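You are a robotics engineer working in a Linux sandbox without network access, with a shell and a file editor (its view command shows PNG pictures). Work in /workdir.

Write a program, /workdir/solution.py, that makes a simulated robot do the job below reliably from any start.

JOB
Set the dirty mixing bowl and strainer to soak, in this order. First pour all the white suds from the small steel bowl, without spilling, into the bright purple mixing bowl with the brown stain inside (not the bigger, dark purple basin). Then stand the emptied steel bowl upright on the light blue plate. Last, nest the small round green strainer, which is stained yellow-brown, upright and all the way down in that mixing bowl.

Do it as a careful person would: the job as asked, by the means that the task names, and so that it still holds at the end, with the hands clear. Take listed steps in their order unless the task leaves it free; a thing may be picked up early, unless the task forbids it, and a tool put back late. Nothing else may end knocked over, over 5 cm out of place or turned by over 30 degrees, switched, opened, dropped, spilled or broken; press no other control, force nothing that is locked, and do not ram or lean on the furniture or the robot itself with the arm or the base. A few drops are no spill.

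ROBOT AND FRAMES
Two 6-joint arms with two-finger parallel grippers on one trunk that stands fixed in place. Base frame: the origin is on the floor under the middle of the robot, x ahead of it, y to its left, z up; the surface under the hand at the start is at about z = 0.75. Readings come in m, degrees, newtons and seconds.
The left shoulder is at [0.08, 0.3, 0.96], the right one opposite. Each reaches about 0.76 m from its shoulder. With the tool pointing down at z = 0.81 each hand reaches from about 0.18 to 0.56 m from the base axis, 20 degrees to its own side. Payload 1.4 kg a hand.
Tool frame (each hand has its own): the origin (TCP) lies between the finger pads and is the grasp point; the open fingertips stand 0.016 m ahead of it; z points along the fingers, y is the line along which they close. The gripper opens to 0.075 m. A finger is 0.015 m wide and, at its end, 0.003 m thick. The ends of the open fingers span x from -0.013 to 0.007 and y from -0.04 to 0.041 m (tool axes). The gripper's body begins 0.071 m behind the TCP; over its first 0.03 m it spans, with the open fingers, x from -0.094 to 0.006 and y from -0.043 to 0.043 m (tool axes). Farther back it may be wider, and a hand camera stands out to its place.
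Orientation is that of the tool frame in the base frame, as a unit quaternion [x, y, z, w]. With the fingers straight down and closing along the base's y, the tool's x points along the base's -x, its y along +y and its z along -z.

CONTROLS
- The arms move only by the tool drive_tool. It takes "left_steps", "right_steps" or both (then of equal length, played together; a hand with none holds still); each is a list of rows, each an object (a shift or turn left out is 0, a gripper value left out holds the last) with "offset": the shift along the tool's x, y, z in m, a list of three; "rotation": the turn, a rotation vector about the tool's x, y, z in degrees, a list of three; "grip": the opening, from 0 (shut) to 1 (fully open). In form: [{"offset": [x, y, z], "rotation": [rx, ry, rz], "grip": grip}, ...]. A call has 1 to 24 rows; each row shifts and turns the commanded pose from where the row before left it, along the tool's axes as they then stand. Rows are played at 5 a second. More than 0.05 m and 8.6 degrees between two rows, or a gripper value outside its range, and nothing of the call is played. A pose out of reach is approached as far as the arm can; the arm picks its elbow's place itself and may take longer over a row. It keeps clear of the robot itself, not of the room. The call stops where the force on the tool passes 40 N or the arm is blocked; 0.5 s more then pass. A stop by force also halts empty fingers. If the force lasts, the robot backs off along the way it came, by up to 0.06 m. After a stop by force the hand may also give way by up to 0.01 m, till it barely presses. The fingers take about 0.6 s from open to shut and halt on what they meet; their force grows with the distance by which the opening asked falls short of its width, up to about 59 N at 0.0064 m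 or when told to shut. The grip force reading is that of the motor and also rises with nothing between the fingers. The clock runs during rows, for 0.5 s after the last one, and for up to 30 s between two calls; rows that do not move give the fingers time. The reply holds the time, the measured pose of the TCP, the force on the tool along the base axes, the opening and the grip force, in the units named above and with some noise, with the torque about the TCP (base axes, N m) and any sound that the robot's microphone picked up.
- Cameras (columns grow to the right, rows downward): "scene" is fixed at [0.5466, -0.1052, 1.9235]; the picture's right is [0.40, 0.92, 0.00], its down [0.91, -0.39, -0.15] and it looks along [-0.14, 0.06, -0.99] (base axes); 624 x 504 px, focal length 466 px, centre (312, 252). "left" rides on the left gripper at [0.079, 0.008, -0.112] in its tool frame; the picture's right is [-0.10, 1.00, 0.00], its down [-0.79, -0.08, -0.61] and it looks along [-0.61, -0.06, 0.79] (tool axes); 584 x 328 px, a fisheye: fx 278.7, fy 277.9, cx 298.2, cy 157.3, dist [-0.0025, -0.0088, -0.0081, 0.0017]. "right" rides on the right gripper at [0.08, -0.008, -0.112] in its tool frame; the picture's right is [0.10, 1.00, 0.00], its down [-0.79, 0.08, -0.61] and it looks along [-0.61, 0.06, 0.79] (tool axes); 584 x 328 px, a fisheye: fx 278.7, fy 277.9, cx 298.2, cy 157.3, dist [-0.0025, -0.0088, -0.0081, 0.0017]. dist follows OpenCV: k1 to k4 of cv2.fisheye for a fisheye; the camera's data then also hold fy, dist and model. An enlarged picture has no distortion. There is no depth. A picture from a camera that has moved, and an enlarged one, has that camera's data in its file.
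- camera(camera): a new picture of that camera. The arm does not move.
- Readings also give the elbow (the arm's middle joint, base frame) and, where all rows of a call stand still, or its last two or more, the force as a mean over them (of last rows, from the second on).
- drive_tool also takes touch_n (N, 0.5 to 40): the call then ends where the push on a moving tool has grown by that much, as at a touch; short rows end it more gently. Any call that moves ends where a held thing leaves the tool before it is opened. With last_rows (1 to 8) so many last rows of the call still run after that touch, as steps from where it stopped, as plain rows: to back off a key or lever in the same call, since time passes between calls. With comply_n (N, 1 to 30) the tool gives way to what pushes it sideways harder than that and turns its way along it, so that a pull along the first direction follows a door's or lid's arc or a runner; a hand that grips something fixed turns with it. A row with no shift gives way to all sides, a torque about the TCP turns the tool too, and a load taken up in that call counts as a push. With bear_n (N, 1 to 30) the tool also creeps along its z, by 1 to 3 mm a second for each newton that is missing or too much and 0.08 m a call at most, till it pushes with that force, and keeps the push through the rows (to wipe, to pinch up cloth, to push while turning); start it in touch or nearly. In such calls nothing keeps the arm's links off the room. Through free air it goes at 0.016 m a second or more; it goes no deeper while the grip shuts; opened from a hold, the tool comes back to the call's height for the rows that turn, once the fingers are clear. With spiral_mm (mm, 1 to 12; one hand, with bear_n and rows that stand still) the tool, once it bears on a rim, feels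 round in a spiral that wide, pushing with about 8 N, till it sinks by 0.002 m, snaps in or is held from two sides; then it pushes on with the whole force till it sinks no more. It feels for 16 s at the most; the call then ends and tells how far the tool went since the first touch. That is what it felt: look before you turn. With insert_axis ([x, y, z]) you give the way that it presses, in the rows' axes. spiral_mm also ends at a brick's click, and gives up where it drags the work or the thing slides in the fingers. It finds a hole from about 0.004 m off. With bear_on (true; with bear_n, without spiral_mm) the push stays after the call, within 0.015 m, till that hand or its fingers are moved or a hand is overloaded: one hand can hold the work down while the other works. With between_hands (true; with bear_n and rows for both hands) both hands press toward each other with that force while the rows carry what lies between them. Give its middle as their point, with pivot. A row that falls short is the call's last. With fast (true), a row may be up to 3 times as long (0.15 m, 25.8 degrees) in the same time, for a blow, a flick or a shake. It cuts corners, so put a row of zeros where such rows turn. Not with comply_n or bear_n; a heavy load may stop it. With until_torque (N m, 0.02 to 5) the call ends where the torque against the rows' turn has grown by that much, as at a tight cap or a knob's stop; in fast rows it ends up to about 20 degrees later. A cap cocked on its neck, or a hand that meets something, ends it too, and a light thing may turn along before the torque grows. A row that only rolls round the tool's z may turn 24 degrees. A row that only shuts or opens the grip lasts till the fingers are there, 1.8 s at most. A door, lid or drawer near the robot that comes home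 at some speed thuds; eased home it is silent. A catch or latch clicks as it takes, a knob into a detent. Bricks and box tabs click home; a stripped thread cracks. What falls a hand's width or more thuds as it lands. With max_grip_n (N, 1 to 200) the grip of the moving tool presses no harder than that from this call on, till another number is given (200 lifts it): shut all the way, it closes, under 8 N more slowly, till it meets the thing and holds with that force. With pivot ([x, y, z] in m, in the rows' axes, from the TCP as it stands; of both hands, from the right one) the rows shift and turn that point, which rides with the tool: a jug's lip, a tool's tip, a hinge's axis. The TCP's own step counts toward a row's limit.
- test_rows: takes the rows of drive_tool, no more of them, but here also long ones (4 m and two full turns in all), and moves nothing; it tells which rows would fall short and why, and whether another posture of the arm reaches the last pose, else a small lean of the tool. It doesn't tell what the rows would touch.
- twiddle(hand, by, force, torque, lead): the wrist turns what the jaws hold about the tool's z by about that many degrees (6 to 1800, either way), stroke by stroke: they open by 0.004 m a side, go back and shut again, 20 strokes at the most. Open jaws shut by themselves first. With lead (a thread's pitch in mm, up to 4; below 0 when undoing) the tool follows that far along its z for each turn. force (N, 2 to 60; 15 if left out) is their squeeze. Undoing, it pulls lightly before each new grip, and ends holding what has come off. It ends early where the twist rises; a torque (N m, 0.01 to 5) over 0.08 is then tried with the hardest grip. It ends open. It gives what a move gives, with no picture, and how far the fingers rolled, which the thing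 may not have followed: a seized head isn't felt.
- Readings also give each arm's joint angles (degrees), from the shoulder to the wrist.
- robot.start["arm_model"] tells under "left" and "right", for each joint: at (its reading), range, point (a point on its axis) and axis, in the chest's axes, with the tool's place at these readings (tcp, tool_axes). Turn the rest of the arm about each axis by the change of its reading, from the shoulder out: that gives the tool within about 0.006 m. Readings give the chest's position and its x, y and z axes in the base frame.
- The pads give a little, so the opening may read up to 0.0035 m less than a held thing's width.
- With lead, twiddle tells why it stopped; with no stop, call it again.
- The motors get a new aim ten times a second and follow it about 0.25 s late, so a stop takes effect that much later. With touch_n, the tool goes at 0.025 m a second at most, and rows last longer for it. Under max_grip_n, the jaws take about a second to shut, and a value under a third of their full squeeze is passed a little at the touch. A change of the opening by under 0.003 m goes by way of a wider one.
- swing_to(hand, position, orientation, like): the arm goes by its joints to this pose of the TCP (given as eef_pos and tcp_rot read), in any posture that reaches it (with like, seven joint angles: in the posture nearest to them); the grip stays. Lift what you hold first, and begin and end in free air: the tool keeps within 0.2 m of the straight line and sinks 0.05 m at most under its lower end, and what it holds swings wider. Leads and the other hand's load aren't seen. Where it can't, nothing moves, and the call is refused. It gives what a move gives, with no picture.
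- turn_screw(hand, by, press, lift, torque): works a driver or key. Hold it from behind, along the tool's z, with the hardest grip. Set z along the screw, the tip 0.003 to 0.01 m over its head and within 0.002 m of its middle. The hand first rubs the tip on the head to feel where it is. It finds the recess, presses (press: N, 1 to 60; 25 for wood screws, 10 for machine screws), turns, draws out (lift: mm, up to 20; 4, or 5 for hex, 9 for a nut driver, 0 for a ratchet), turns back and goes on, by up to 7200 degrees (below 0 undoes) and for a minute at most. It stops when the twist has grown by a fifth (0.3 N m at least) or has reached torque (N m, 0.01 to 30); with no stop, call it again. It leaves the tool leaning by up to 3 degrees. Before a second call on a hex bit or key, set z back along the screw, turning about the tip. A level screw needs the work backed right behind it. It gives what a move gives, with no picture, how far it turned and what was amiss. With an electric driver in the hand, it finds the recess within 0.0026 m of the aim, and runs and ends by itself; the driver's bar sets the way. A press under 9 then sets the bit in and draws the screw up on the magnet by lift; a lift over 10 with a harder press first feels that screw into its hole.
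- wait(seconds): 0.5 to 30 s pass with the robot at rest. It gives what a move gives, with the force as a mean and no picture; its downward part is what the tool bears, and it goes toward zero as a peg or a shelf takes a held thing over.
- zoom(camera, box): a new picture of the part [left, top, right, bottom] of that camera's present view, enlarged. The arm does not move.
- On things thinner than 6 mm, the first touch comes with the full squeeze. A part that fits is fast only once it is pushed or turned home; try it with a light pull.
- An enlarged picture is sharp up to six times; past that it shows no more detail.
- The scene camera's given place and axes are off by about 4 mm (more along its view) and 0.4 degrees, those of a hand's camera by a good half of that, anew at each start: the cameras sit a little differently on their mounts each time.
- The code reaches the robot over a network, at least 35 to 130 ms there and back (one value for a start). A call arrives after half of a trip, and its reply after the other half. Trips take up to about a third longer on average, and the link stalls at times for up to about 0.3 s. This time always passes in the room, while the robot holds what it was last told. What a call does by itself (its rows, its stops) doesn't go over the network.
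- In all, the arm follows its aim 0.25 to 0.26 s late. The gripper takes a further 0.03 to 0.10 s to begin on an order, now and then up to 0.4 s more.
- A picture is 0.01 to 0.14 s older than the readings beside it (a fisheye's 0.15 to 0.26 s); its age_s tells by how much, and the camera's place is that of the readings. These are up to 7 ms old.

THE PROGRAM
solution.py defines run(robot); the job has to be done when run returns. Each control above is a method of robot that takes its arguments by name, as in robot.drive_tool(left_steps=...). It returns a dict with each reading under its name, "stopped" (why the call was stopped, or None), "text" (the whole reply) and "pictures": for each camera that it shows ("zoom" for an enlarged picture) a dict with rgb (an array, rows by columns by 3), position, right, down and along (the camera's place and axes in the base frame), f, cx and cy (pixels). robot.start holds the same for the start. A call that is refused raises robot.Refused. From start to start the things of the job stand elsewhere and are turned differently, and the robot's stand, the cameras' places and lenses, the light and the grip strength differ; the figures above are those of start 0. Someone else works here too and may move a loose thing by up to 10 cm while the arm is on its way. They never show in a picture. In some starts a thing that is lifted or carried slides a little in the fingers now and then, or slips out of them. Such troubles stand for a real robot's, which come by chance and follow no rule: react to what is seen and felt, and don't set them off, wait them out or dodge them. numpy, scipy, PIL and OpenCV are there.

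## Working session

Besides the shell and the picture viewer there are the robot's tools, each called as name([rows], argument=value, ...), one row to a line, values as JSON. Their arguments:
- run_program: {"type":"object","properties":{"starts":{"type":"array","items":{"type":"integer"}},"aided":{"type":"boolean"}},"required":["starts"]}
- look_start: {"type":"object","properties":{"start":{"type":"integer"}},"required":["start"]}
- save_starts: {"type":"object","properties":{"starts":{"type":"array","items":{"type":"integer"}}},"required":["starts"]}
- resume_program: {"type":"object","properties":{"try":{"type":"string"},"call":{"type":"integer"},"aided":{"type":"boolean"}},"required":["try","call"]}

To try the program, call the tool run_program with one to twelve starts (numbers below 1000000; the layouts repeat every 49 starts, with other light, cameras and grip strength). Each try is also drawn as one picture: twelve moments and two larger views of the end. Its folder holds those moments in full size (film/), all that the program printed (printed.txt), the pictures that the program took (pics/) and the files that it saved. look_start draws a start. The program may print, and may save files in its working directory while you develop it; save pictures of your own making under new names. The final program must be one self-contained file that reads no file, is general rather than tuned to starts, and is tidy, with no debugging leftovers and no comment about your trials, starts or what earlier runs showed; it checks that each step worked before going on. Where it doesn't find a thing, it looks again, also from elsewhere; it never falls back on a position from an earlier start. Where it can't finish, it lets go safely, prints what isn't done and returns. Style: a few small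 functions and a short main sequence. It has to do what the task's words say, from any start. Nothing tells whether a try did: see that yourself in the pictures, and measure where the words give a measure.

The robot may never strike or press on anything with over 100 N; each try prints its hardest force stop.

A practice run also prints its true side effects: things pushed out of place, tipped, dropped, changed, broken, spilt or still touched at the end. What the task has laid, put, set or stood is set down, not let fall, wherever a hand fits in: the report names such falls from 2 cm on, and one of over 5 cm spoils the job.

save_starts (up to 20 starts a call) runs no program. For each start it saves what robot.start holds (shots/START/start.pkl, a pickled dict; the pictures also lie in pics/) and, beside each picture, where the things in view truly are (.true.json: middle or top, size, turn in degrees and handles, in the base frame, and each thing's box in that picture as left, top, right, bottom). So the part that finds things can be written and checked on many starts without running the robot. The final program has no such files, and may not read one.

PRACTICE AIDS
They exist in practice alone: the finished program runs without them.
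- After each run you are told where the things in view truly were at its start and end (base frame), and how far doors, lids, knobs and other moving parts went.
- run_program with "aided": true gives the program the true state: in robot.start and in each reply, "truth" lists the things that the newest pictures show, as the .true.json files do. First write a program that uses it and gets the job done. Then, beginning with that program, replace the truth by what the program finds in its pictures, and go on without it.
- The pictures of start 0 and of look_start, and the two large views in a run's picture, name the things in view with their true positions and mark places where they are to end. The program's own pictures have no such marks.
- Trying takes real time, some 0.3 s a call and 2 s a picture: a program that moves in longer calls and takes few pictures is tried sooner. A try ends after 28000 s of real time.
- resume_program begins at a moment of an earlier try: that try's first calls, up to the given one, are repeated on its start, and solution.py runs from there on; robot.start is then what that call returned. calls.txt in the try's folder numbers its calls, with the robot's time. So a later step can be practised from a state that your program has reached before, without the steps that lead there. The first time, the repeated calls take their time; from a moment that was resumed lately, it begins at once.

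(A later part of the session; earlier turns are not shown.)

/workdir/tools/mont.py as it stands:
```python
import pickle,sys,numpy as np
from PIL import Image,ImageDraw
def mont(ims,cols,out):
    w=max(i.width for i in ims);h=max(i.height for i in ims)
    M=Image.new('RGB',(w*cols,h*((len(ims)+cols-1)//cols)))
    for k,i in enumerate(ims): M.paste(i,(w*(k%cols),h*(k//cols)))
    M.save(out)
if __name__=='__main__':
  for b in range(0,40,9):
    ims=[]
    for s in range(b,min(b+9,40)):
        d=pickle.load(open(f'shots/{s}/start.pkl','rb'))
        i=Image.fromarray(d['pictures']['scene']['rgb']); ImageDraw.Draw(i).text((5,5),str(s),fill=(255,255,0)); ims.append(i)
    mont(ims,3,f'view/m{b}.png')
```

```bash
cd /workdir; cat > tools/m2.py <<'E'
import sys;sys.path.insert(0,'tools')
from mont import *
ims=[]
for s in (37,41,45,29,40,43):
    d=pickle.load(open(f'shots/{s}/start.pkl','rb'))
    i=Image.fromarray(d['pictures']['scene']['rgb']); ImageDraw.Draw(i).text((5,5),str(s),fill=(255,255,0)); ims.append(i)
    print(s,d['left_eef_pos'],d['right_eef_pos'],d['left_joint angles'],d['right_joint angles'])
mont(ims,3,'view/a.png')
for s in range(49):
    d=pickle.load(open(f'shots/{s}/start.pkl','rb'))
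    if abs(d['left_eef_pos'][0]-.397)>.01 or abs(d['left_eef_pos'][2]-.885)>.007: print(s,d['left_eef_pos'])
E
python3 tools/m2.py
```

```text
37 [0.398, 0.3008, 0.8845] [0.3966, -0.3009, 0.8841] [-0.3, 26.7, 0.0, 93.4, 59.6, 89.5, -0.4] [-0.2, 26.7, 0.0, 93.4, 59.9, 89.7, -0.2]
41 [0.2466, 0.3127, 0.8762] [0.2401, -0.3124, 0.8729] [0.0, -51.2, 0.0, 163.8, 27.1, 90.5, -15.2] [-0.3, -51.8, 0.0, 163.9, 28.9, 89.9, -15.1]
45 [0.3942, 0.3009, 0.8908] [0.398, -0.3005, 0.8844] [0.1, 26.4, 0.0, 92.4, 61.8, 90.4, -0.3] [0.2, 26.8, 0.0, 93.2, 59.8, 90.4, -0.3]
29 [0.397, 0.2981, 0.8853] [0.3986, -0.2972, 0.8842] [0.2, 26.7, 0.0, 93.3, 60.0, 89.6, -0.3] [0.3, 26.8, 0.0, 93.2, 59.7, 89.7, -0.2]
40 [0.3976, 0.2968, 0.8858] [0.3977, -0.2992, 0.8843] [0.4, 26.7, 0.0, 93.2, 60.0, 89.7, -0.2] [0.3, 26.8, 0.0, 93.3, 59.8, 90.2, -0.3]
43 [0.3975, 0.301, 0.8857] [0.3969, -0.3028, 0.8846] [-0.3, 26.6, 0.0, 93.2, 60.0, 89.7, -0.3] [-0.3, 26.7, 0.0, 93.4, 59.9, 90.4, -0.3]
12 [0.3942, 0.2977, 0.8923]
41 [0.2466, 0.3127, 0.8762]
```

View /workdir/view/a.png

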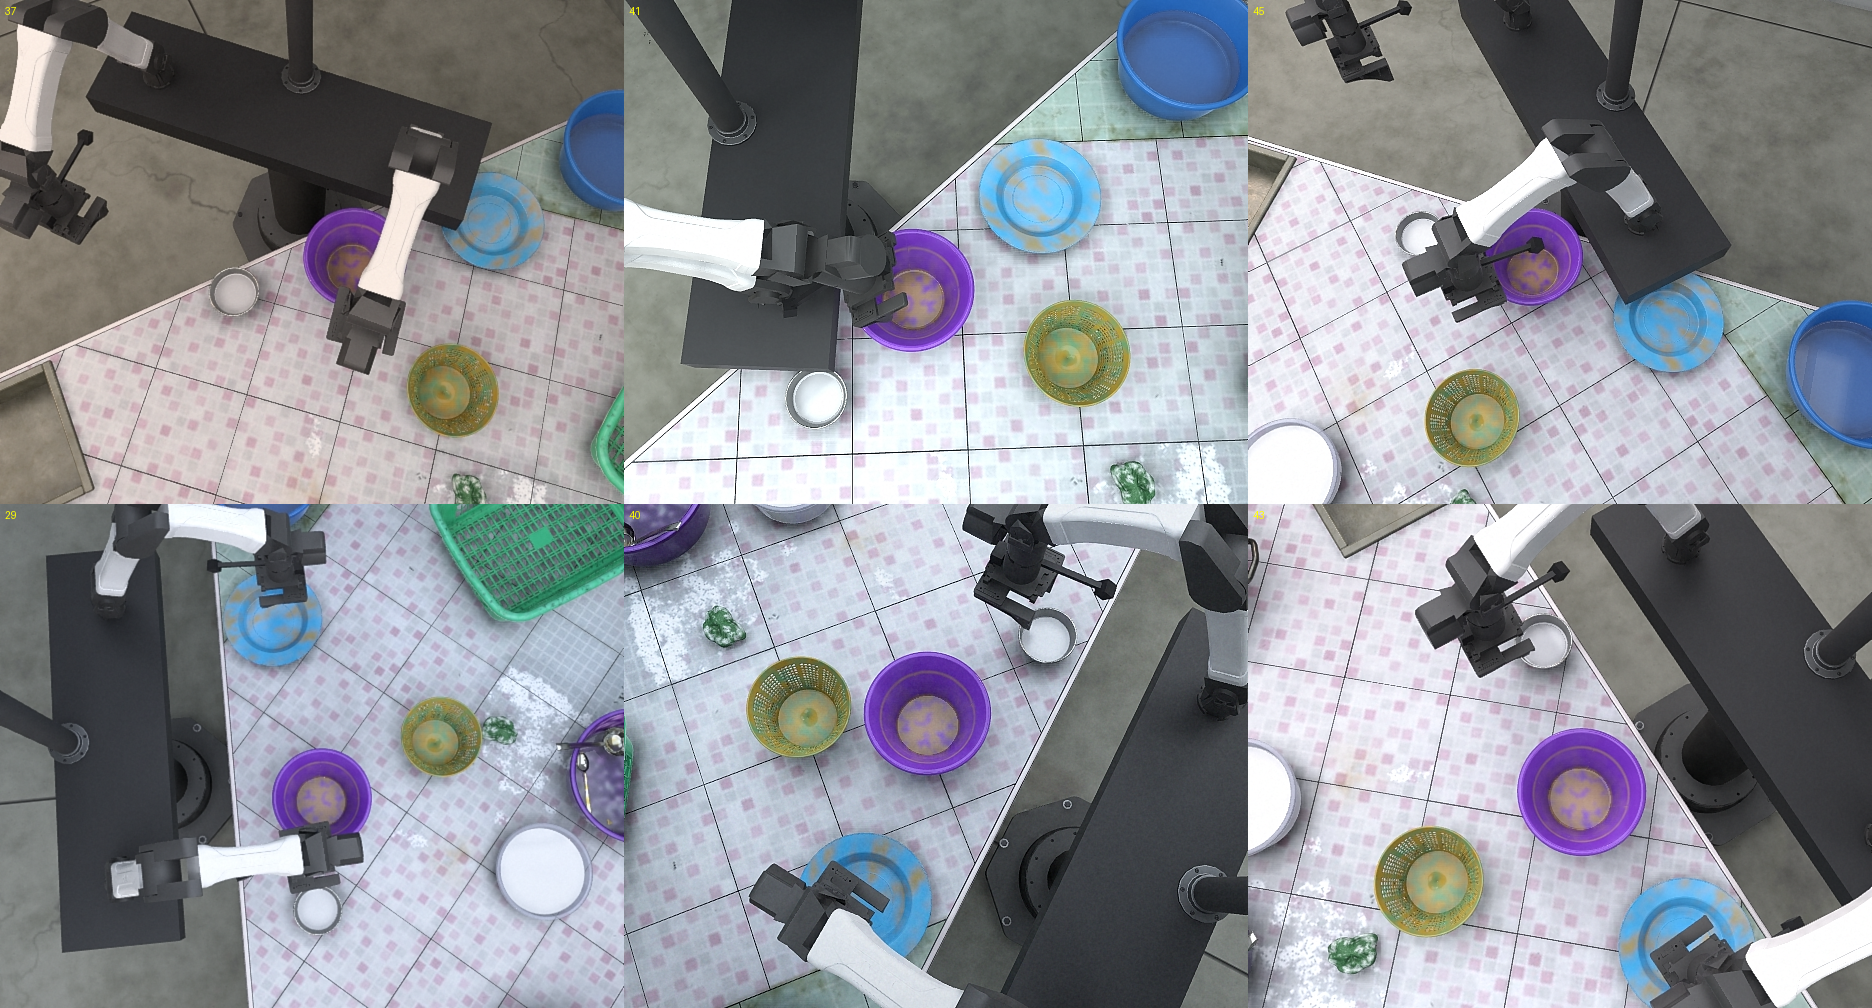

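```bash
cd /workdir; mkdir -p exp; cat > exp/base.py <<'E'
import numpy as np, cv2, pickle
from scipy.spatial.transform import Rotation as Ro
np.set_printoptions(precision=4,suppress=True,linewidth=170)
SIDE={'left':1,'right':-1}
R0=np.array([[0,0,1.],[0,1,0],[-1,0,0]])
DOWN=np.diag([-1.,1,-1])
def rot(axis,deg): 
    a=np.array(axis,float); return Ro.from_rotvec(a/np.linalg.norm(a)*np.radians(deg)).as_matrix()
X,Y,Z=np.eye(3)
def ik(hand,p,R):
    s=SIDE[hand]
    w=p-0.1663*R[:,2]-0.044*R[:,0]-np.array([.06,.3*s,.96])
    az=np.arctan2(w[1],w[0]); A=rot(Z,-np.degrees(az))@R
    psi=np.arcsin(A[1,2]); phi=np.arctan2(-A[2,2],A[0,2])
    B=rot(Z,-np.degrees(psi))@rot(Y,-np.degrees(phi))@A@R0.T
    rho=np.arctan2(B[2,1],B[1,1])
    r=np.hypot(w[0],w[1])-.02-.074*np.cos(phi); h=w[2]+.074*np.sin(phi)
    d=np.hypot(r,h); l1=.264;l2=np.hypot(.245,.06)
    c=(d*d-l1*l1-l2*l2)/(2*l1*l2)
    bend=np.arccos(np.clip(c,-1,1))
    q2=np.arctan2(r,h)-np.arctan2(l2*np.sin(bend),l1+l2*np.cos(bend))
    q3=bend+np.arctan2(.06,.245)
    q=np.degrees([-s*az,q2,0,q3,phi-q2-q3+np.pi/2,np.pi/2+s*psi,-s*rho])
    return q,d
def pose(r,h): return np.array(r[h+'_eef_pos']),Ro.from_quat(r[h+'_tcp_rot']).as_matrix()
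def rows(p0,R0_,p1,R1,step=.04,ang=8.,n=None):
    rv=Ro.from_matrix(R0_.T@R1).as_rotvec()
    n=n or max(1,int(np.ceil(max(np.linalg.norm(p1-p0)/step,np.degrees(np.linalg.norm(rv))/ang))))
    out=[];R=R0_
    for i in range(n):
        out.append({'offset':(R.T@(p1-p0)/n).tolist(),'rotation':np.degrees(rv/n).tolist()})
        R=R@Ro.from_rotvec(rv/n).as_matrix()
    return out
class Bot:
    def __init__(s,robot):
        s.r=robot; s.last=robot.start; s.cmd={h:pose(robot.start,h) for h in SIDE}; s.log=[]
    def show(s,h,tag=''):
        p,R=pose(s.last,h); cp,cR=s.cmd[h]
        print(f"{tag} t={s.last['clock']} {h} p={p} err={1000*(p-cp)} rerr={np.degrees(Ro.from_matrix(R@cR.T).as_rotvec())} F={s.last[h+'_ft_force']} T={s.last[h+'_wrist_torque']} gap={s.last[h+'_finger_gap']} gf={s.last[h+'_gripper_force']} q={s.last[h+'_joint angles']} st={s.last['stopped']}")
    def drive(s,h,rs,**k):
        s.last=s.r.drive_tool(**{h+'_steps':rs},**k); return s.last
    def go(s,h,p,R,tag='',step=.04,ang=8.,**k):
        p=np.array(p,float); rs=rows(*s.cmd[h],p,R,step,ang)
        for i in range(0,len(rs),24): s.drive(h,rs[i:i+24],**k)
        s.cmd[h]=(p,R); s.show(h,tag)
    def grip(s,h,g,**k):
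        s.drive(h,[{'grip':g}],**k); s.show(h,'grip')
    def pic(s,cam,tag=''):
        r=s.r.camera(camera=cam); s.log.append((tag,r)); return r
    def zoom(s,cam,box,tag=''):
        r=s.r.zoom(camera=cam,box=[int(b) for b in box]); s.log.append((tag,r)); return r
    def zoom_at(s,p,half,tag=''):
        c=s.r.start['pictures']['scene']; d=np.array(p)-c['position']
        u=c['cx']+c['f']*d@c['right']/(d@c['along']); v=c['cy']+c['f']*d@c['down']/(d@c['along']); h=c['f']*half/(d@c['along'])
        return s.zoom('scene',[max(0,u-h),max(0,v-h),min(624,u+h),min(504,v+h)],tag)
    def save(s): pickle.dump(s.log,open('log.pkl','wb'))
E
cat > exp/e1.py <<'E'
def run(robot):
    b=Bot(robot)
    for h in SIDE: print(ik(h,*pose(robot.start,h)),robot.start[h+'_joint angles'])
    for i in range(3):
        r=b.drive('right',[{}]); b.show('right','null')
    print(r['text']); print(r.keys(), r['pictures'].keys())
    b.go('right',[.397,-.3,1.0],DOWN,'up')
    for i in range(2):
        r=b.drive('right',[{}]); b.show('right','null')
    b.go('left',[.397,.3,1.0],DOWN,'up')
    b.go('right',[.30,-.55,1.0],DOWN,'out')
    b.go('left',[.30,.55,1.0],DOWN,'out')
    r=b.pic('scene','clear'); print(r['text'])
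    r=b.zoom_at([.506,-.24,.78],.09,'steel'); print(r['text'],{k:(v if k!='rgb' else v.shape) for k,v in r['pictures']['zoom'].items()})
    b.zoom_at([.459,-.01,.8],.14,'mix'); b.zoom_at([.726,-.035,.8],.12,'strainer'); b.zoom_at([.387,.318,.77],.14,'plate')
    # gripper profiles
    Rh=R0.copy()
    b.go('left',[.6,.3,1.15],rot(Y,-45)@DOWN,'half')
    b.go('left',[.72,.2,1.15],Rh,'horiz')
    b.zoom_at([.6,.2,1.17],.17,'top_open')
    b.go('left',[.72,.2,1.15],rot(X,90)@Rh,'roll')
    b.zoom_at([.6,.2,1.15],.17,'side')
    b.go('left',[.72,.2,1.15],Rh,'horiz')
    b.grip('left',0)
    b.zoom_at([.6,.2,1.17],.17,'top_shut')
    b.pic('left','shut')
    b.grip('left',.4)
    b.pic('left','g4')
    b.go('left',[.30,.55,1.1],DOWN,'out')
    # side views
    b.go('right',[.42,-.40,.92],rot(Z,60)@rot(Y,-30)@DOWN,'v1')
    r=b.pic('right','v1')
    r=b.zoom('right',[150,0,450,200],'v1z'); print(r['text'],{k:(v if k!='rgb' else v.shape) for k,v in r['pictures']['zoom'].items()})
    print(robot.test_rows(right_steps=[{'offset':[0,0,.5]}])['text'])
    b.save()
E
cat exp/base.py exp/e1.py > solution.py
```

```text
(no output)
```

run_program(starts=[0], aided=true)

```text
start 0: the program ran to its end; ended at 28 s after 30 calls; force stops 0; side effects: none; picture: runs/004_start0/film.png
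truly, at the start (base frame, m): sauce bowl middle [0.506, -0.24, 0.773], turned -48.0 degrees; mixing bowl middle [0.459, -0.01, 0.799], turned 101.0 degrees; deep plate middle [0.387, 0.318, 0.765], turned 80.0 degrees; deep strainer middle [0.726, -0.035, 0.792], turned 109.0 degrees; purple bowl top [0.459, -0.01, 0.754], turned 101.0 degrees; rinsing basin middle [0.425, 0.655, 0.803], turned -90.0 degrees
truly, at the end (base frame, m): sauce bowl middle [0.506, -0.24, 0.773], turned -48.0 degrees; mixing bowl middle [0.459, -0.01, 0.799], turned 101.0 degrees; deep plate middle [0.387, 0.318, 0.765], turned 80.0 degrees; deep strainer middle [0.726, -0.035, 0.792], turned 109.0 degrees; purple bowl top [0.459, -0.01, 0.754], turned 101.0 degrees; rinsing basin middle [0.425, 0.655, 0.803], turned -90.0 degrees
ut t=10.1 left p=[0.2953 0.5481 1.0018] err=[-4.7 -1.9  1.8] rerr=[0.573  0.2292 0.3438] F=[-5.4, -6.2, -3.1] T=[0.11, -0.03, 0.05] gap=0.075 gf=0.1 q=[-41.4, 23.0, 0.0, 71.8, 84.9, 90.6, -41.1] st=None
taken
6.72 times; it has an f, cx and cy of its own {'position': array([ 0.5466, -0.1052,  1.9235]), 'right': array([0.3956, 0.9184, 0.    ]), 'down': array([ 0.9076, -0.391 , -0.153 ]), 'along': array([-0.1405,  0.0605, -0.9882]), 'f': 3134.0, 'cx': 705.1, 'cy': -275.5, 'age_s': 0.082, 'rgb': (504, 624, 3)}
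half t=12.8 left p=[0.5243 0.3628 1.1209] err=[-75.7  62.8 -29.1] rerr=[ 0.1756  9.7245 -0.424 ] F=[-1.5, 0.7, 2.2] T=[-0.04, 0.0, -0.07] gap=0.075 gf=0.0 q=[-8.8, 41.5, 0.0, 15.1, 88.5, 84.8, -7.7] st=None
horiz t=14.6 left p=[0.641  0.2618 1.0957] err=[-79.   61.8 -54.3] rerr=[ 0.     10.7117  0.    ] F=[-1.6, -0.1, 0.6] T=[-0.02, 0.11, -0.03] gap=0.075 gf=0.2 q=[5.1, 18.5, 0.0, 91.4, -9.2, 95.0, 1.0] st=None
roll t=17.6 left p=[0.6443 0.2636 1.0966] err=[-75.7  63.6 -53.4] rerr=[-0.5737 10.3265  0.1147] F=[0.5, 0.8, 0.8] T=[-0.06, -0.03, -0.01] gap=0.075 gf=0.1 q=[10.8, 20.4, 0.0, 98.7, -18.7, 100.6, -87.5] st=None
horiz t=20.6 left p=[0.646  0.2602 1.0804] err=[-74.   60.2 -69.6] rerr=[ 0.487  11.6066  0.    ] F=[6.7, -1.1, 0.8] T=[0.04, 0.13, -0.06] gap=0.075 gf=0.1 q=[5.4, 20.3, 0.0, 91.6, -10.3, 95.3, 0.6] st=None
grip t=21.7 left p=[0.6461 0.2602 1.0805] err=[-73.9  60.2 -69.5] rerr=[ 0.487  11.6066  0.    ] F=[2.0, 0.1, -1.4] T=[0.04, 0.02, 0.02] gap=0.0 gf=45.2 q=[5.3, 20.3, 0.0, 91.6, -10.3, 95.2, 0.6] st=None
grip t=22.7 left p=[0.6461 0.26   1.0806] err=[-73.9  60.  -69.4] rerr=[ 0.487  11.6066  0.    ] F=[0.8, 0.3, -0.8] T=[0.05, -0.02, -0.01] gap=0.03 gf=0.0 q=[5.3, 20.3, 0.0, 91.6, -10.3, 95.2, 0.6] st=None
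out t=25.1 left p=[0.3805 0.4748 1.1056] err=[ 80.5 -75.2   5.6] rerr=[  0.2308 -23.6533   0.2308] F=[-5.9, -3.8, -5.9] T=[-0.02, -0.1, 0.02] gap=0.03 gf=0.0 q=[-30.6, 18.0, 0.0, 53.8, 87.4, 78.4, -28.2] st=None
v1 t=27.5 right p=[ 0.4206 -0.4027  0.9231] err=[ 0.6 -2.7  3.1] rerr=[-0.4762 -0.1373 -0.7093] F=[2.9, -1.1, 1.7] T=[-0.04, 0.13, -0.1] gap=0.075 gf=0.0 q=[-22.6, 20.1, 0.0, 94.0, 60.9, 60.6, -80.7] st=None
1.52 times; it has an f, cx and cy of its own {'position': array([ 0.3635, -0.5134,  0.9803]), 'right': array([-0.8994,  0.434 , -0.0532]), 'down': array([0.1235, 0.3687, 0.9213]), 'along': array([ 0.4194,  0.822 , -0.3852]), 'f': 423.0, 'cx': 287.4, 'cy': 409.3, 'age_s': 0.229, 'rgb': (584, 584, 3)}
every row is in reach
```

```bash
cd /workdir; ls runs/004_start0 runs/004_start0/pics | tr '\n' ' '; head -c 5000 runs/004_start0/printed.txt; cat runs/004_start0/calls.txt | cut -c1-150 | head -20
```

```text
runs/004_start0: calls.txt film film.png log.pkl pics printed.txt solution.py  runs/004_start0/pics: 000_left.json 000_left.png 000_right.json 000_right.png 000_scene.json 000_scene.png 011_scene.json 011_scene.png 012_zoom.json 012_zoom.png 013_zoom.json 013_zoom.png 014_zoom.json 014_zoom.png 015_zoom.json 015_zoom.png 018_zoom.json 018_zoom.png 021_zoom.json 021_zoom.png 024_zoom.json 024_zoom.png 025_left.json 025_left.png 028_left.json 028_left.png 031_right.json 031_right.png 032_zoom.json 032_zoom.png (array([-0.2257, 26.4601,  0.    , 92.7264, 61.5024, 89.6589, -0.2277]), np.float64(0.39851218485511625)) [-0.2, 26.5, 0.0, 92.7, 61.6, 89.6, -0.3]
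(array([-0.0487, 26.6088,  0.    , 93.3743, 59.7887, 89.6556, -0.2772]), np.float64(0.3966510290318004)) [-0.1, 26.7, 0.0, 93.3, 59.8, 89.7, -0.3]
null t=0.8 right p=[ 0.3974 -0.2995  0.8851] err=[0. 0. 0.] rerr=[0.1146 0.0002 0.0002] F=[0.6, -0.2, -0.2] T=[0.03, 0.0, -0.01] gap=0.075 gf=0.1 q=[-0.1, 26.7, 0.0, 93.3, 59.8, 89.6, -0.3] st=None
null t=1.5 right p=[ 0.3974 -0.2995  0.8851] err=[0. 0. 0.] rerr=[0.1146 0.0002 0.0002] F=[0.3, 0.7, 1.2] T=[0.04, 0.01, 0.03] gap=0.075 gf=0.1 q=[-0.1, 26.7, 0.0, 93.3, 59.8, 89.6, -0.3] st=None
null t=2.3 right p=[ 0.3974 -0.2995  0.8851] err=[0. 0. 0.] rerr=[0.1146 0.0002 0.0002] F=[0.1, 0.5, 0.2] T=[0.01, 0.0, 0.0] gap=0.075 gf=0.0 q=[-0.1, 26.7, 0.0, 93.3, 59.8, 89.6, -0.3] st=None
clock: 2.3
left_eef_pos: [0.3939, 0.3007, 0.8895]
left_tcp_rot: [0.0, 1.0, -0.003, -0.006]
left_ft_force: [-0.7, 0.3, 0.1]
left_mean force: [-0.06, 0.13, 0.21]
left_wrist_torque: [0.01, 0.03, 0.01]
left_finger_gap: 0.075
left_gripper_force: 0.1
left_joint angles: [-0.3, 26.5, 0.0, 92.7, 61.6, 89.6, -0.3]
left_elbow: [0.1981, 0.3008, 1.1961]
right_eef_pos: [0.3974, -0.2995, 0.8851]
right_tcp_rot: [-0.002, 1.0, 0.004, 0.002]
right_ft_force: [0.1, 0.5, 0.2]
right_mean force: [0.18, 0.18, 0.04]
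right_wrist_torque: [0.01, 0.0, 0.0]
right_finger_gap: 0.075
right_gripper_force: 0.0
right_joint angles: [-0.1, 26.7, 0.0, 93.3, 59.8, 89.6, -0.3]
right_elbow: [0.1989, -0.2998, 1.1959]
right joints allow a turn about the tool's z of: [120.0, -120.0]
chest position: [-0.0001, -0.0, 0.9602]
chest axes: [[1.0, 0.0, 0.0], [0.0, 1.0, 0.0], [0.0, 0.0, 1.0]]
dict_keys(['stopped', 'text', 'clock', 'left_eef_pos', 'left_tcp_rot', 'left_ft_force', 'left_mean force', 'left_wrist_torque', 'left_finger_gap', 'left_gripper_force', 'left_joint angles', 'left_elbow', 'right_eef_pos', 'right_tcp_rot', 'right_ft_force', 'right_mean force', 'right_wrist_torque', 'right_finger_gap', 'right_gripper_force', 'right_joint angles', 'right_elbow', "right joints allow a turn about the tool's z of", 'chest position', 'chest axes', 'truth', 'pictures']) dict_keys([])
up t=3.4 right p=[ 0.3965 -0.2995  0.9991] err=[-0.5  0.5 -0.9] rerr=[0.2292 0.4584 0.    ] F=[-3.4, -1.1, -2.4] T=[0.04, -0.05, 0.02] gap=0.075 gf=0.1 q=[0.0, 25.5, 0.0, 69.0, 86.0, 89.8, 0.0] st=None
null t=4.2 right p=[ 0.3966 -0.2996  0.9993] err=[-0.4  0.4 -0.7] rerr=[0.2292 0.4584 0.    ] F=[-2.0, -0.5, -3.1] T=[0.01, -0.04, 0.03] gap=0.075 gf=0.1 q=[0.0, 25.5, 0.0, 68.9, 86.0, 89.8, 0.0] st=None
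null t=4.9 right p=[ 0.3966 -0.2996  0.9994] err=[-0.4  0.4 -0.6] rerr=[0.2292 0.4584 0.    ] F=[-1.9, -0.3, -1.8] T=[0.02, -0.05, -0.02] gap=0.075 gf=0.1 q=[0.0, 25.5, 0.0, 68.9, 86.0, 89.8, 0.0] st=None
up t=6.1 left p=[0.3984 0.3012 1.    ] err=[1.4 1.2 0. ] rerr=[-0.3438  0.4584 -0.1146] F=[-1.0, 0.7, -1.2] T=[0.01, -0.05, -0.01] gap=0.075 gf=0.0 q=[-0.3, 26.0, 0.0, 68.1, 86.4, 89.7, -0.4] st=None
out t=8.2 right p=[ 0.2976 -0.55    1.0018] err=[-2.4  0.   1.8] rerr=[-0.4584  0.1146 -0.2292] F=[-2.3, 2.7, -2.6] T=[-0.06, 0.0, -0.09] gap=0.075 gf=0.2 q=[-41.4, 23.8, 0.0, 70.8, 85.2, 90.5, -41.2] st=None
out t=10.1 left p=[0.2953 0.5481 1.0018] err=[-4.7 -1.9  1.8] rerr=[0.573  0.2292 0.3438] F=[-5.4, -6.2, -3.1] T=[0.11, -0.03, 0.05] gap=0.075 gf=0.1 q=[-41.4, 23.0, 0.0, 71.8, 84.9, 90.6, -41.1] st=None
taken
6.72 times; it has an f, cx and cy of its own {'position': array([ 0.5466, -0.1052,  1.9235]), 'right': array([0.3956, 0.9184, 0.    ]), 'down': array([ 0.9076, -0.391 , -0.153 ]), 'along': array([-0.1405,  0.0605, -0.9882]), 'f': 3134.0, 'cx': 705.1, 'cy': -275.5, 'age_s': 0.082, 'rgb': (504, 624, 3)}
half t=12.8 left p=[0.5243 0.3628 1.1209] err=[-75.7  62.8 -29.1] rerr=[ 0.1756  9.7245 -0.424 ] F=[-1.5, 0.7, 2.2] T=[-0.04, 0.0, -0.07] gap=0.075 gf=0.0 q=[-8.8, 41.5, 0.0, 15.1, 88.5, 84.8, -7.7] st=None
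horiz t=14.6 left p=[0.641  0.2618 1.0957] err=[-79.   61.8 -54.3] rerr=[ 0.     10.7117  0.    ] F=[-1.6, -0.1, 0.6] T=[-0.02, 0.11, -0.03] gap=0.075 gf=0.2 q=[5.1, 18.5, 0.0, 91.4, -9.2, 95.0, 1.0] st=None
roll t=17.6 left p=[0.6443 0.2636 1.0966] err=[-75.7  63.6 -53.4] rerr=[-0.5737 10.3265  0.1147] F=[0.5, 0.8, 0.8] T=[-0.06, -0.03, -0.01] gap=0.075 gf=0.1 q=[10.8, 20.4, 0.0, 98.7, -18.7, 100.6, -87.5] st=None
horiz t=20.6 left p=[0.646  0.2602 1.0804] err=[-74.   60.2 -69.6] rerr=[ 0.487  11.6066  0.    ] F=[6.7, -1.1, 0.8] T=[0.04, 0.13, -0.06] gap=0.075 gf=0.1 q=[5.4, 20.3, 0.0, 91.6, -10.3, 95.3, 0.6] st=None
grip t=21.7 left p=[0.6461 0.2602 1.0805] err=[-73.9  60.2 -69.5] rerr=[ 0.487  11.6066  0.    ] F=[2.0, 0.1, -1.4] T=[0.04, 0.02, 0.02] gap=0.0 gf=45.2 q=[5.3, 20.3, 0.0, 91.6, -10.3, 95.2, 0.6] st=None
grip t=22.7 left p=[0.6461 0.26   1.0806] err=[-73.9  60.  -69.4] rerr=[ 0.487  11.6066  0.    ] F=[0.8, 0.3, -0.8] T=[0.05, -0.02, -0.01] gap=0.03 gf=0.0 q=[5.3, 20.3, 0.0, 91.6, -10.3, 95.2, 0.6]1 0.8 s drive_tool
2 1.5 s drive_tool
3 2.3 s drive_tool
4 3.4 s drive_tool
5 4.2 s drive_tool
6 4.9 s drive_tool
7 6.1 s drive_tool
8 8.2 s drive_tool
9 10.1 s drive_tool
10 10.1 s camera
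11 10.2 s zoom
12 10.2 s zoom
13 10.3 s zoom
14 10.3 s zoom
15 12.8 s drive_tool
16 14.6 s drive_tool
17 14.6 s zoom
18 17.6 s drive_tool
19 17.6 s zoom
20 20.6 s drive_tool
```

```bash
cd /workdir; cat > tools/mm.py <<'E'
import sys;sys.path.insert(0,'tools')
from mont import *
out,cols=sys.argv[1],int(sys.argv[2])
ims=[]
for f in sys.argv[3:]:
    i=Image.open(f).convert('RGB'); ImageDraw.Draw(i).text((4,4),f.split('/')[-1],fill=(255,255,0)); ims.append(i)
mont(ims,cols,out)
E
P=runs/004_start0/pics; python3 tools/mm.py view/a.png 3 $P/012_zoom.png $P/013_zoom.png $P/014_zoom.png $P/015_zoom.png $P/031_right.png $P/032_zoom.png;  python3 tools/mm.py view/b.png 3 $P/018_zoom.png $P/021_zoom.png $P/024_zoom.png $P/025_left.png $P/028_left.png $P/011_scene.png
```

```text
(no output)
```

View /workdir/view/a.png

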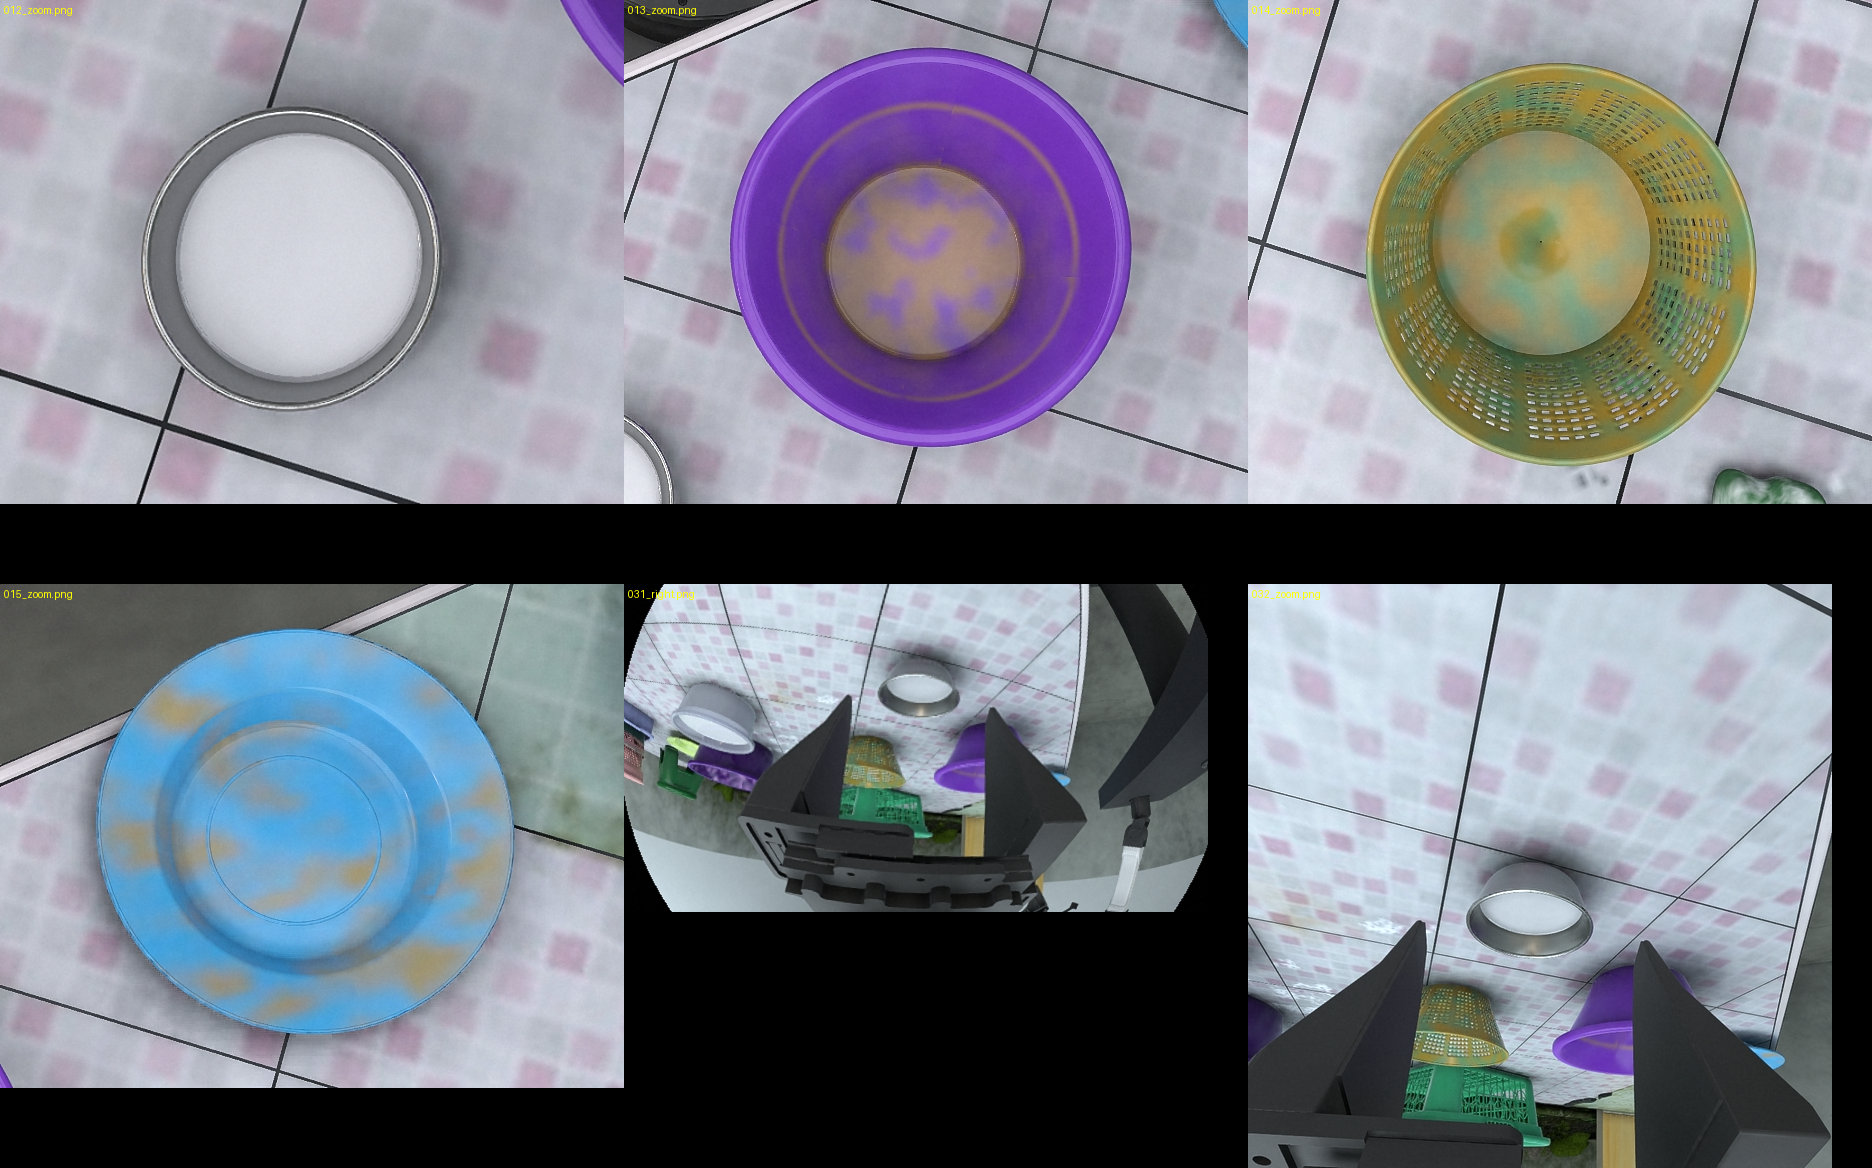

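View /workdir/view/b.png

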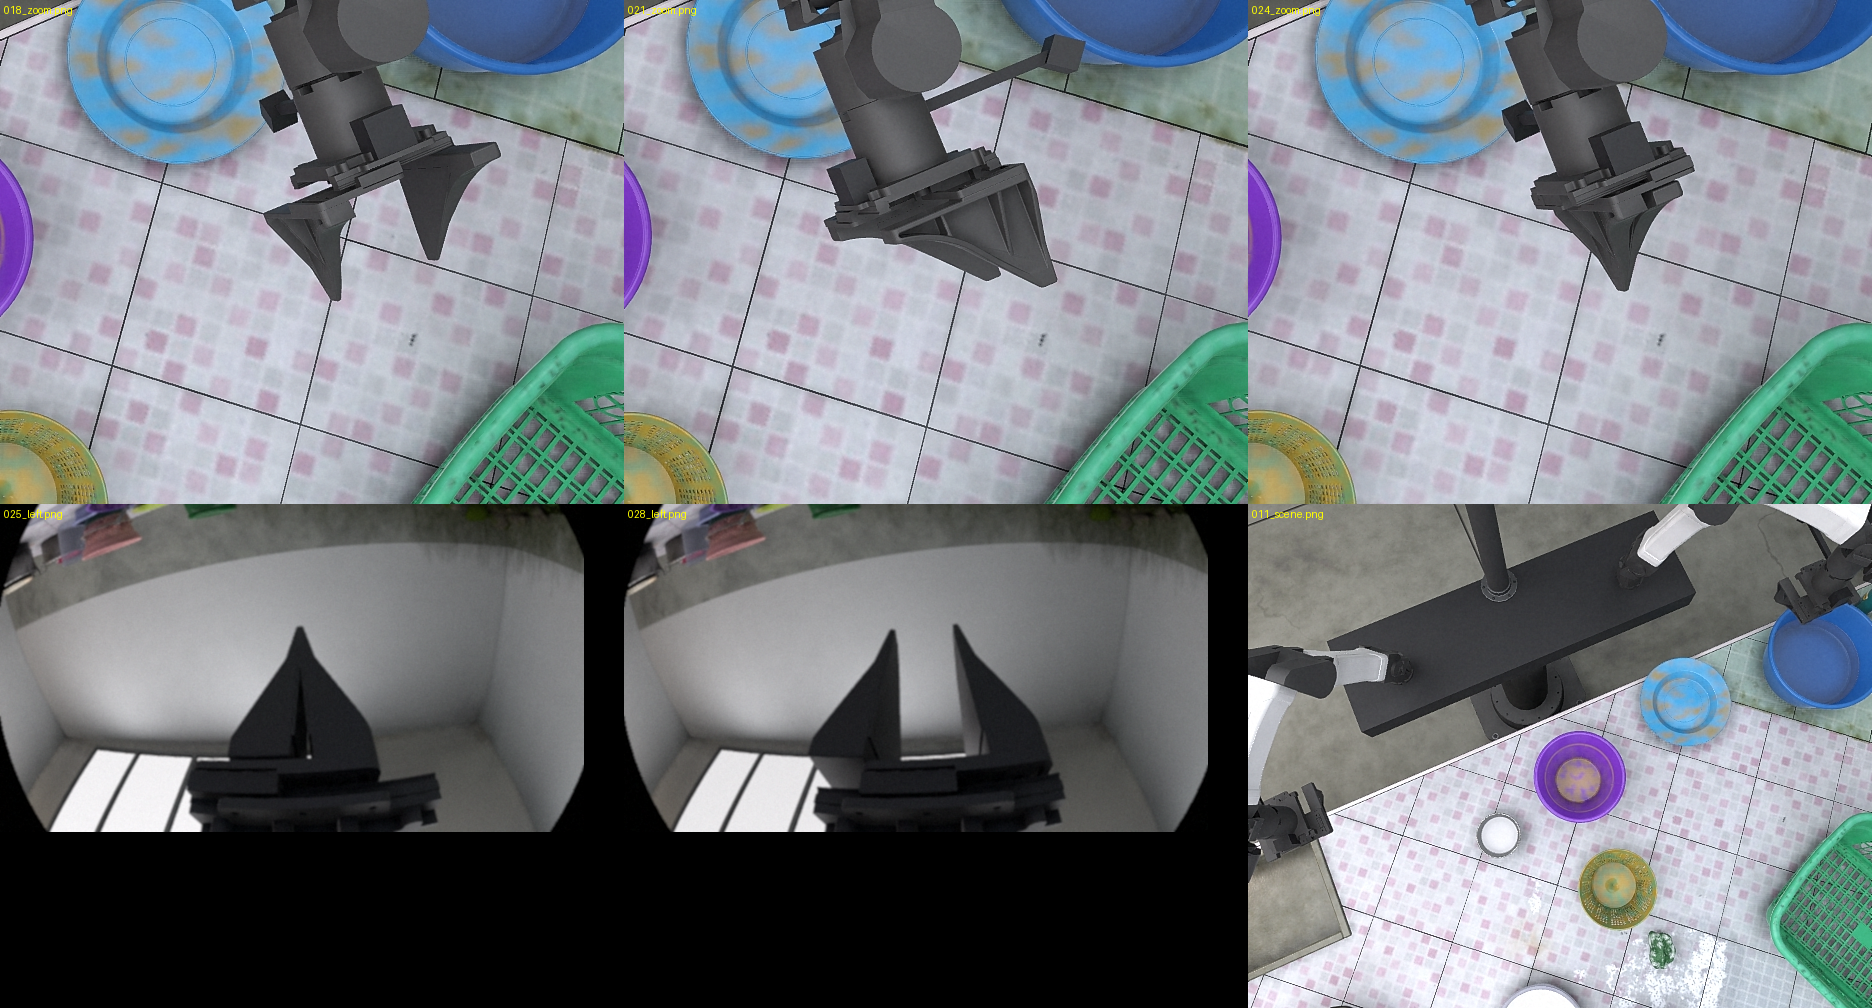

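```bash
cd /workdir; cat > tools/rect.py <<'E'
import sys,pickle,numpy as np,cv2
sys.path.insert(0,'exp')
from base import *
def proj(c,P):
    d=P-c['position']; x=d@c['right'];y=d@c['down'];z=d@c['along']
    if c.get('model')=='fisheye':
        r=np.hypot(x,y)+1e-12; th=np.arctan2(r,z); k=c['dist']; t2=th*th
        td=th*(1+t2*(k[0]+t2*(k[1]+t2*(k[2]+t2*k[3]))))
        return c['cx']+c['f']*td*x/r, c['cy']+c['fy']*td*y/r
    return c['cx']+c['f']*x/z,c['cy']+c['f']*y/z
def rect(c,o,a,b,ra,rb,res=.0005,grid=.01):
    A,B=np.meshgrid(np.arange(ra[0],ra[1],res),np.arange(rb[0],rb[1],res))
    u,v=proj(c,o+A[...,None]*a+B[...,None]*b)
    im=cv2.remap(np.ascontiguousarray(c['rgb']),u.astype('f4'),v.astype('f4'),cv2.INTER_LINEAR)
    im=(255*(im/255.)**.7).astype('u1'); g=im.copy()
    for k in range(-40,41):
        t=k*grid; col=(255,0,0) if k==0 else (255,255,0) if k%5==0 else (0,255,255)
        i=int(round((t-ra[0])/res)); j=int(round((t-rb[0])/res))
        cv2.line(g,(i,0),(i,9999),col,1); cv2.line(g,(0,j),(9999,j),col,1)
    return cv2.addWeighted(im,.75,g,.25,0)
if __name__=='__main__':
    L=dict(pickle.load(open('runs/004_start0/log.pkl','rb')))
    o=[]
    for tag in ('top_open','side','top_shut'):
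        r=L[tag]; p,R=pose(r,'left'); c=r['pictures']['zoom']
        if tag=='side': o.append(rect(c,p,R[:,0],R[:,2],(-.13,.12),(-.2,.04),.0004))
        else: o.append(rect(c,p-.03*R[:,0],R[:,1],R[:,2],(-.11,.11),(-.2,.04),.0004))
    cv2.imwrite('view/a.png',np.hstack(o)[...,::-1])
E
python3 tools/rect.py
cat > exp/e2.py <<'E'
def run(robot):
    b=Bot(robot)
    b.go('right',[.397,-.3,.98],DOWN,'up')
    b.go('left',[.397,.3,.98],DOWN,'up')
    # camera level-ish, low: tool tilted 52 deg
    def campose(cp,az,pitch):
        R=rot(Z,az)@rot(Y,-(52.5-pitch))@DOWN
        return np.array(cp)-R@np.array([.08,-.008,-.112]),R
    b.go('right',[.50,-.45,.95],rot(Z,0)@rot(Y,-20)@DOWN,'a')
    for cp,az,pt in (([.48,-.55,.86],60,15),([.48,-.55,.83],60,10)):
        p,R=campose(cp,az,pt); print(ik('right',p,R))
    p,R=campose([.48,-.55,.84],60,15)
    b.go('right',p+[0,0,.08],R,'v0')
    b.go('right',p,R,'v1')
    r=b.pic('right','v1')
    c=r['pictures']['right']
    for nm,P,hw in (('steel',[.506,-.24,.775],70),('mix',[.459,-.01,.8],80),('str',[.726,-.035,.79],70)):
        d=np.array(P)-c['position']; x,y,z=d@c['right'],d@c['down'],d@c['along']; rr=np.hypot(x,y); th=np.arctan2(rr,z)
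        u,v=c['cx']+c['f']*th*x/rr,c['cy']+c['f']*th*y/rr; print(nm,u,v)
        b.zoom('right',[max(0,u-hw),max(0,v-hw),min(584,u+hw),min(328,v+hw)],nm)
    b.go('right',p+[0,0,.1],R,'v0')
    # left looks at plate / strainer / mixing
    R=rot(Z,-50)@rot(Y,-35)@DOWN
    p=np.array([.60,.25,.86]); print(ik('left',p,R))
    b.go('left',p+[0,0,.08],R,'l0'); b.go('left',p,R,'l1')
    r=b.pic('left','l1'); c=r['pictures']['left']
    for nm,P,hw in (('mix2',[.459,-.01,.8],110),('str2',[.726,-.035,.79],70)):
        d=np.array(P)-c['position']; x,y,z=d@c['right'],d@c['down'],d@c['along']; rr=np.hypot(x,y); th=np.arctan2(rr,z)
        u,v=c['cx']+c['f']*th*x/rr,c['cy']+c['f']*th*y/rr; print(nm,u,v)
        b.zoom('left',[max(0,u-hw),max(0,v-hw),min(584,u+hw),min(328,v+hw)],nm)
    b.save()
E
cat exp/base.py exp/e2.py > solution.py; python3 - <<'E'
import sys;sys.path.insert(0,'/workdir/exp')
from base import *
def campose(cp,az,pitch):
    R=rot(Z,az)@rot(Y,-(52.5-pitch))@DOWN
    return np.array(cp)-R@np.array([.08,-.008,-.112]),R
p,R=campose([.48,-.55,.84],60,15);print(p,ik('right',p,R),ik('right',p+[0,0,.08],R))
R=rot(Z,-50)@rot(Y,-35)@DOWN
p=np.array([.60,.25,.86]); print(ik('left',p,R),ik('left',p+[0,0,.08],R))
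E
```

```text
[ 0.5389 -0.432   0.7998] (array([-23.025 ,  55.4405,   0.    ,  66.2164,  53.0196,  52.8247, -81.2335]), np.float64(0.46311919790567896)) (array([-23.025 ,  51.1378,   0.    ,  55.6683,  67.8704,  52.8247, -81.2335]), np.float64(0.48211907439842844))
(array([  0.5184,  50.0259,   0.    ,  63.0399,  42.4725,  64.1491, -43.7855]), np.float64(0.46926117863424155)) (array([  0.5184,  49.9213,   0.    ,  44.9803,  60.6367,  64.1491, -43.7855]), np.float64(0.49720946383680864))Traceback (most recent call last):
  File "/workdir/tools/rect.py", line 25, in <module>
    r=L[tag]; p,R=pose(r,'left'); c=r['pictures']['zoom']
                  ~~~~^^^^^^^^^^
  File "/workdir/exp/base.py", line 25, in pose
    def pose(r,h): return np.array(r[h+'_eef_pos']),Ro.from_quat(r[h+'_tcp_rot']).as_matrix()
                                   ~^^^^^^^^^^^^^^
KeyError: 'left_eef_pos'
```

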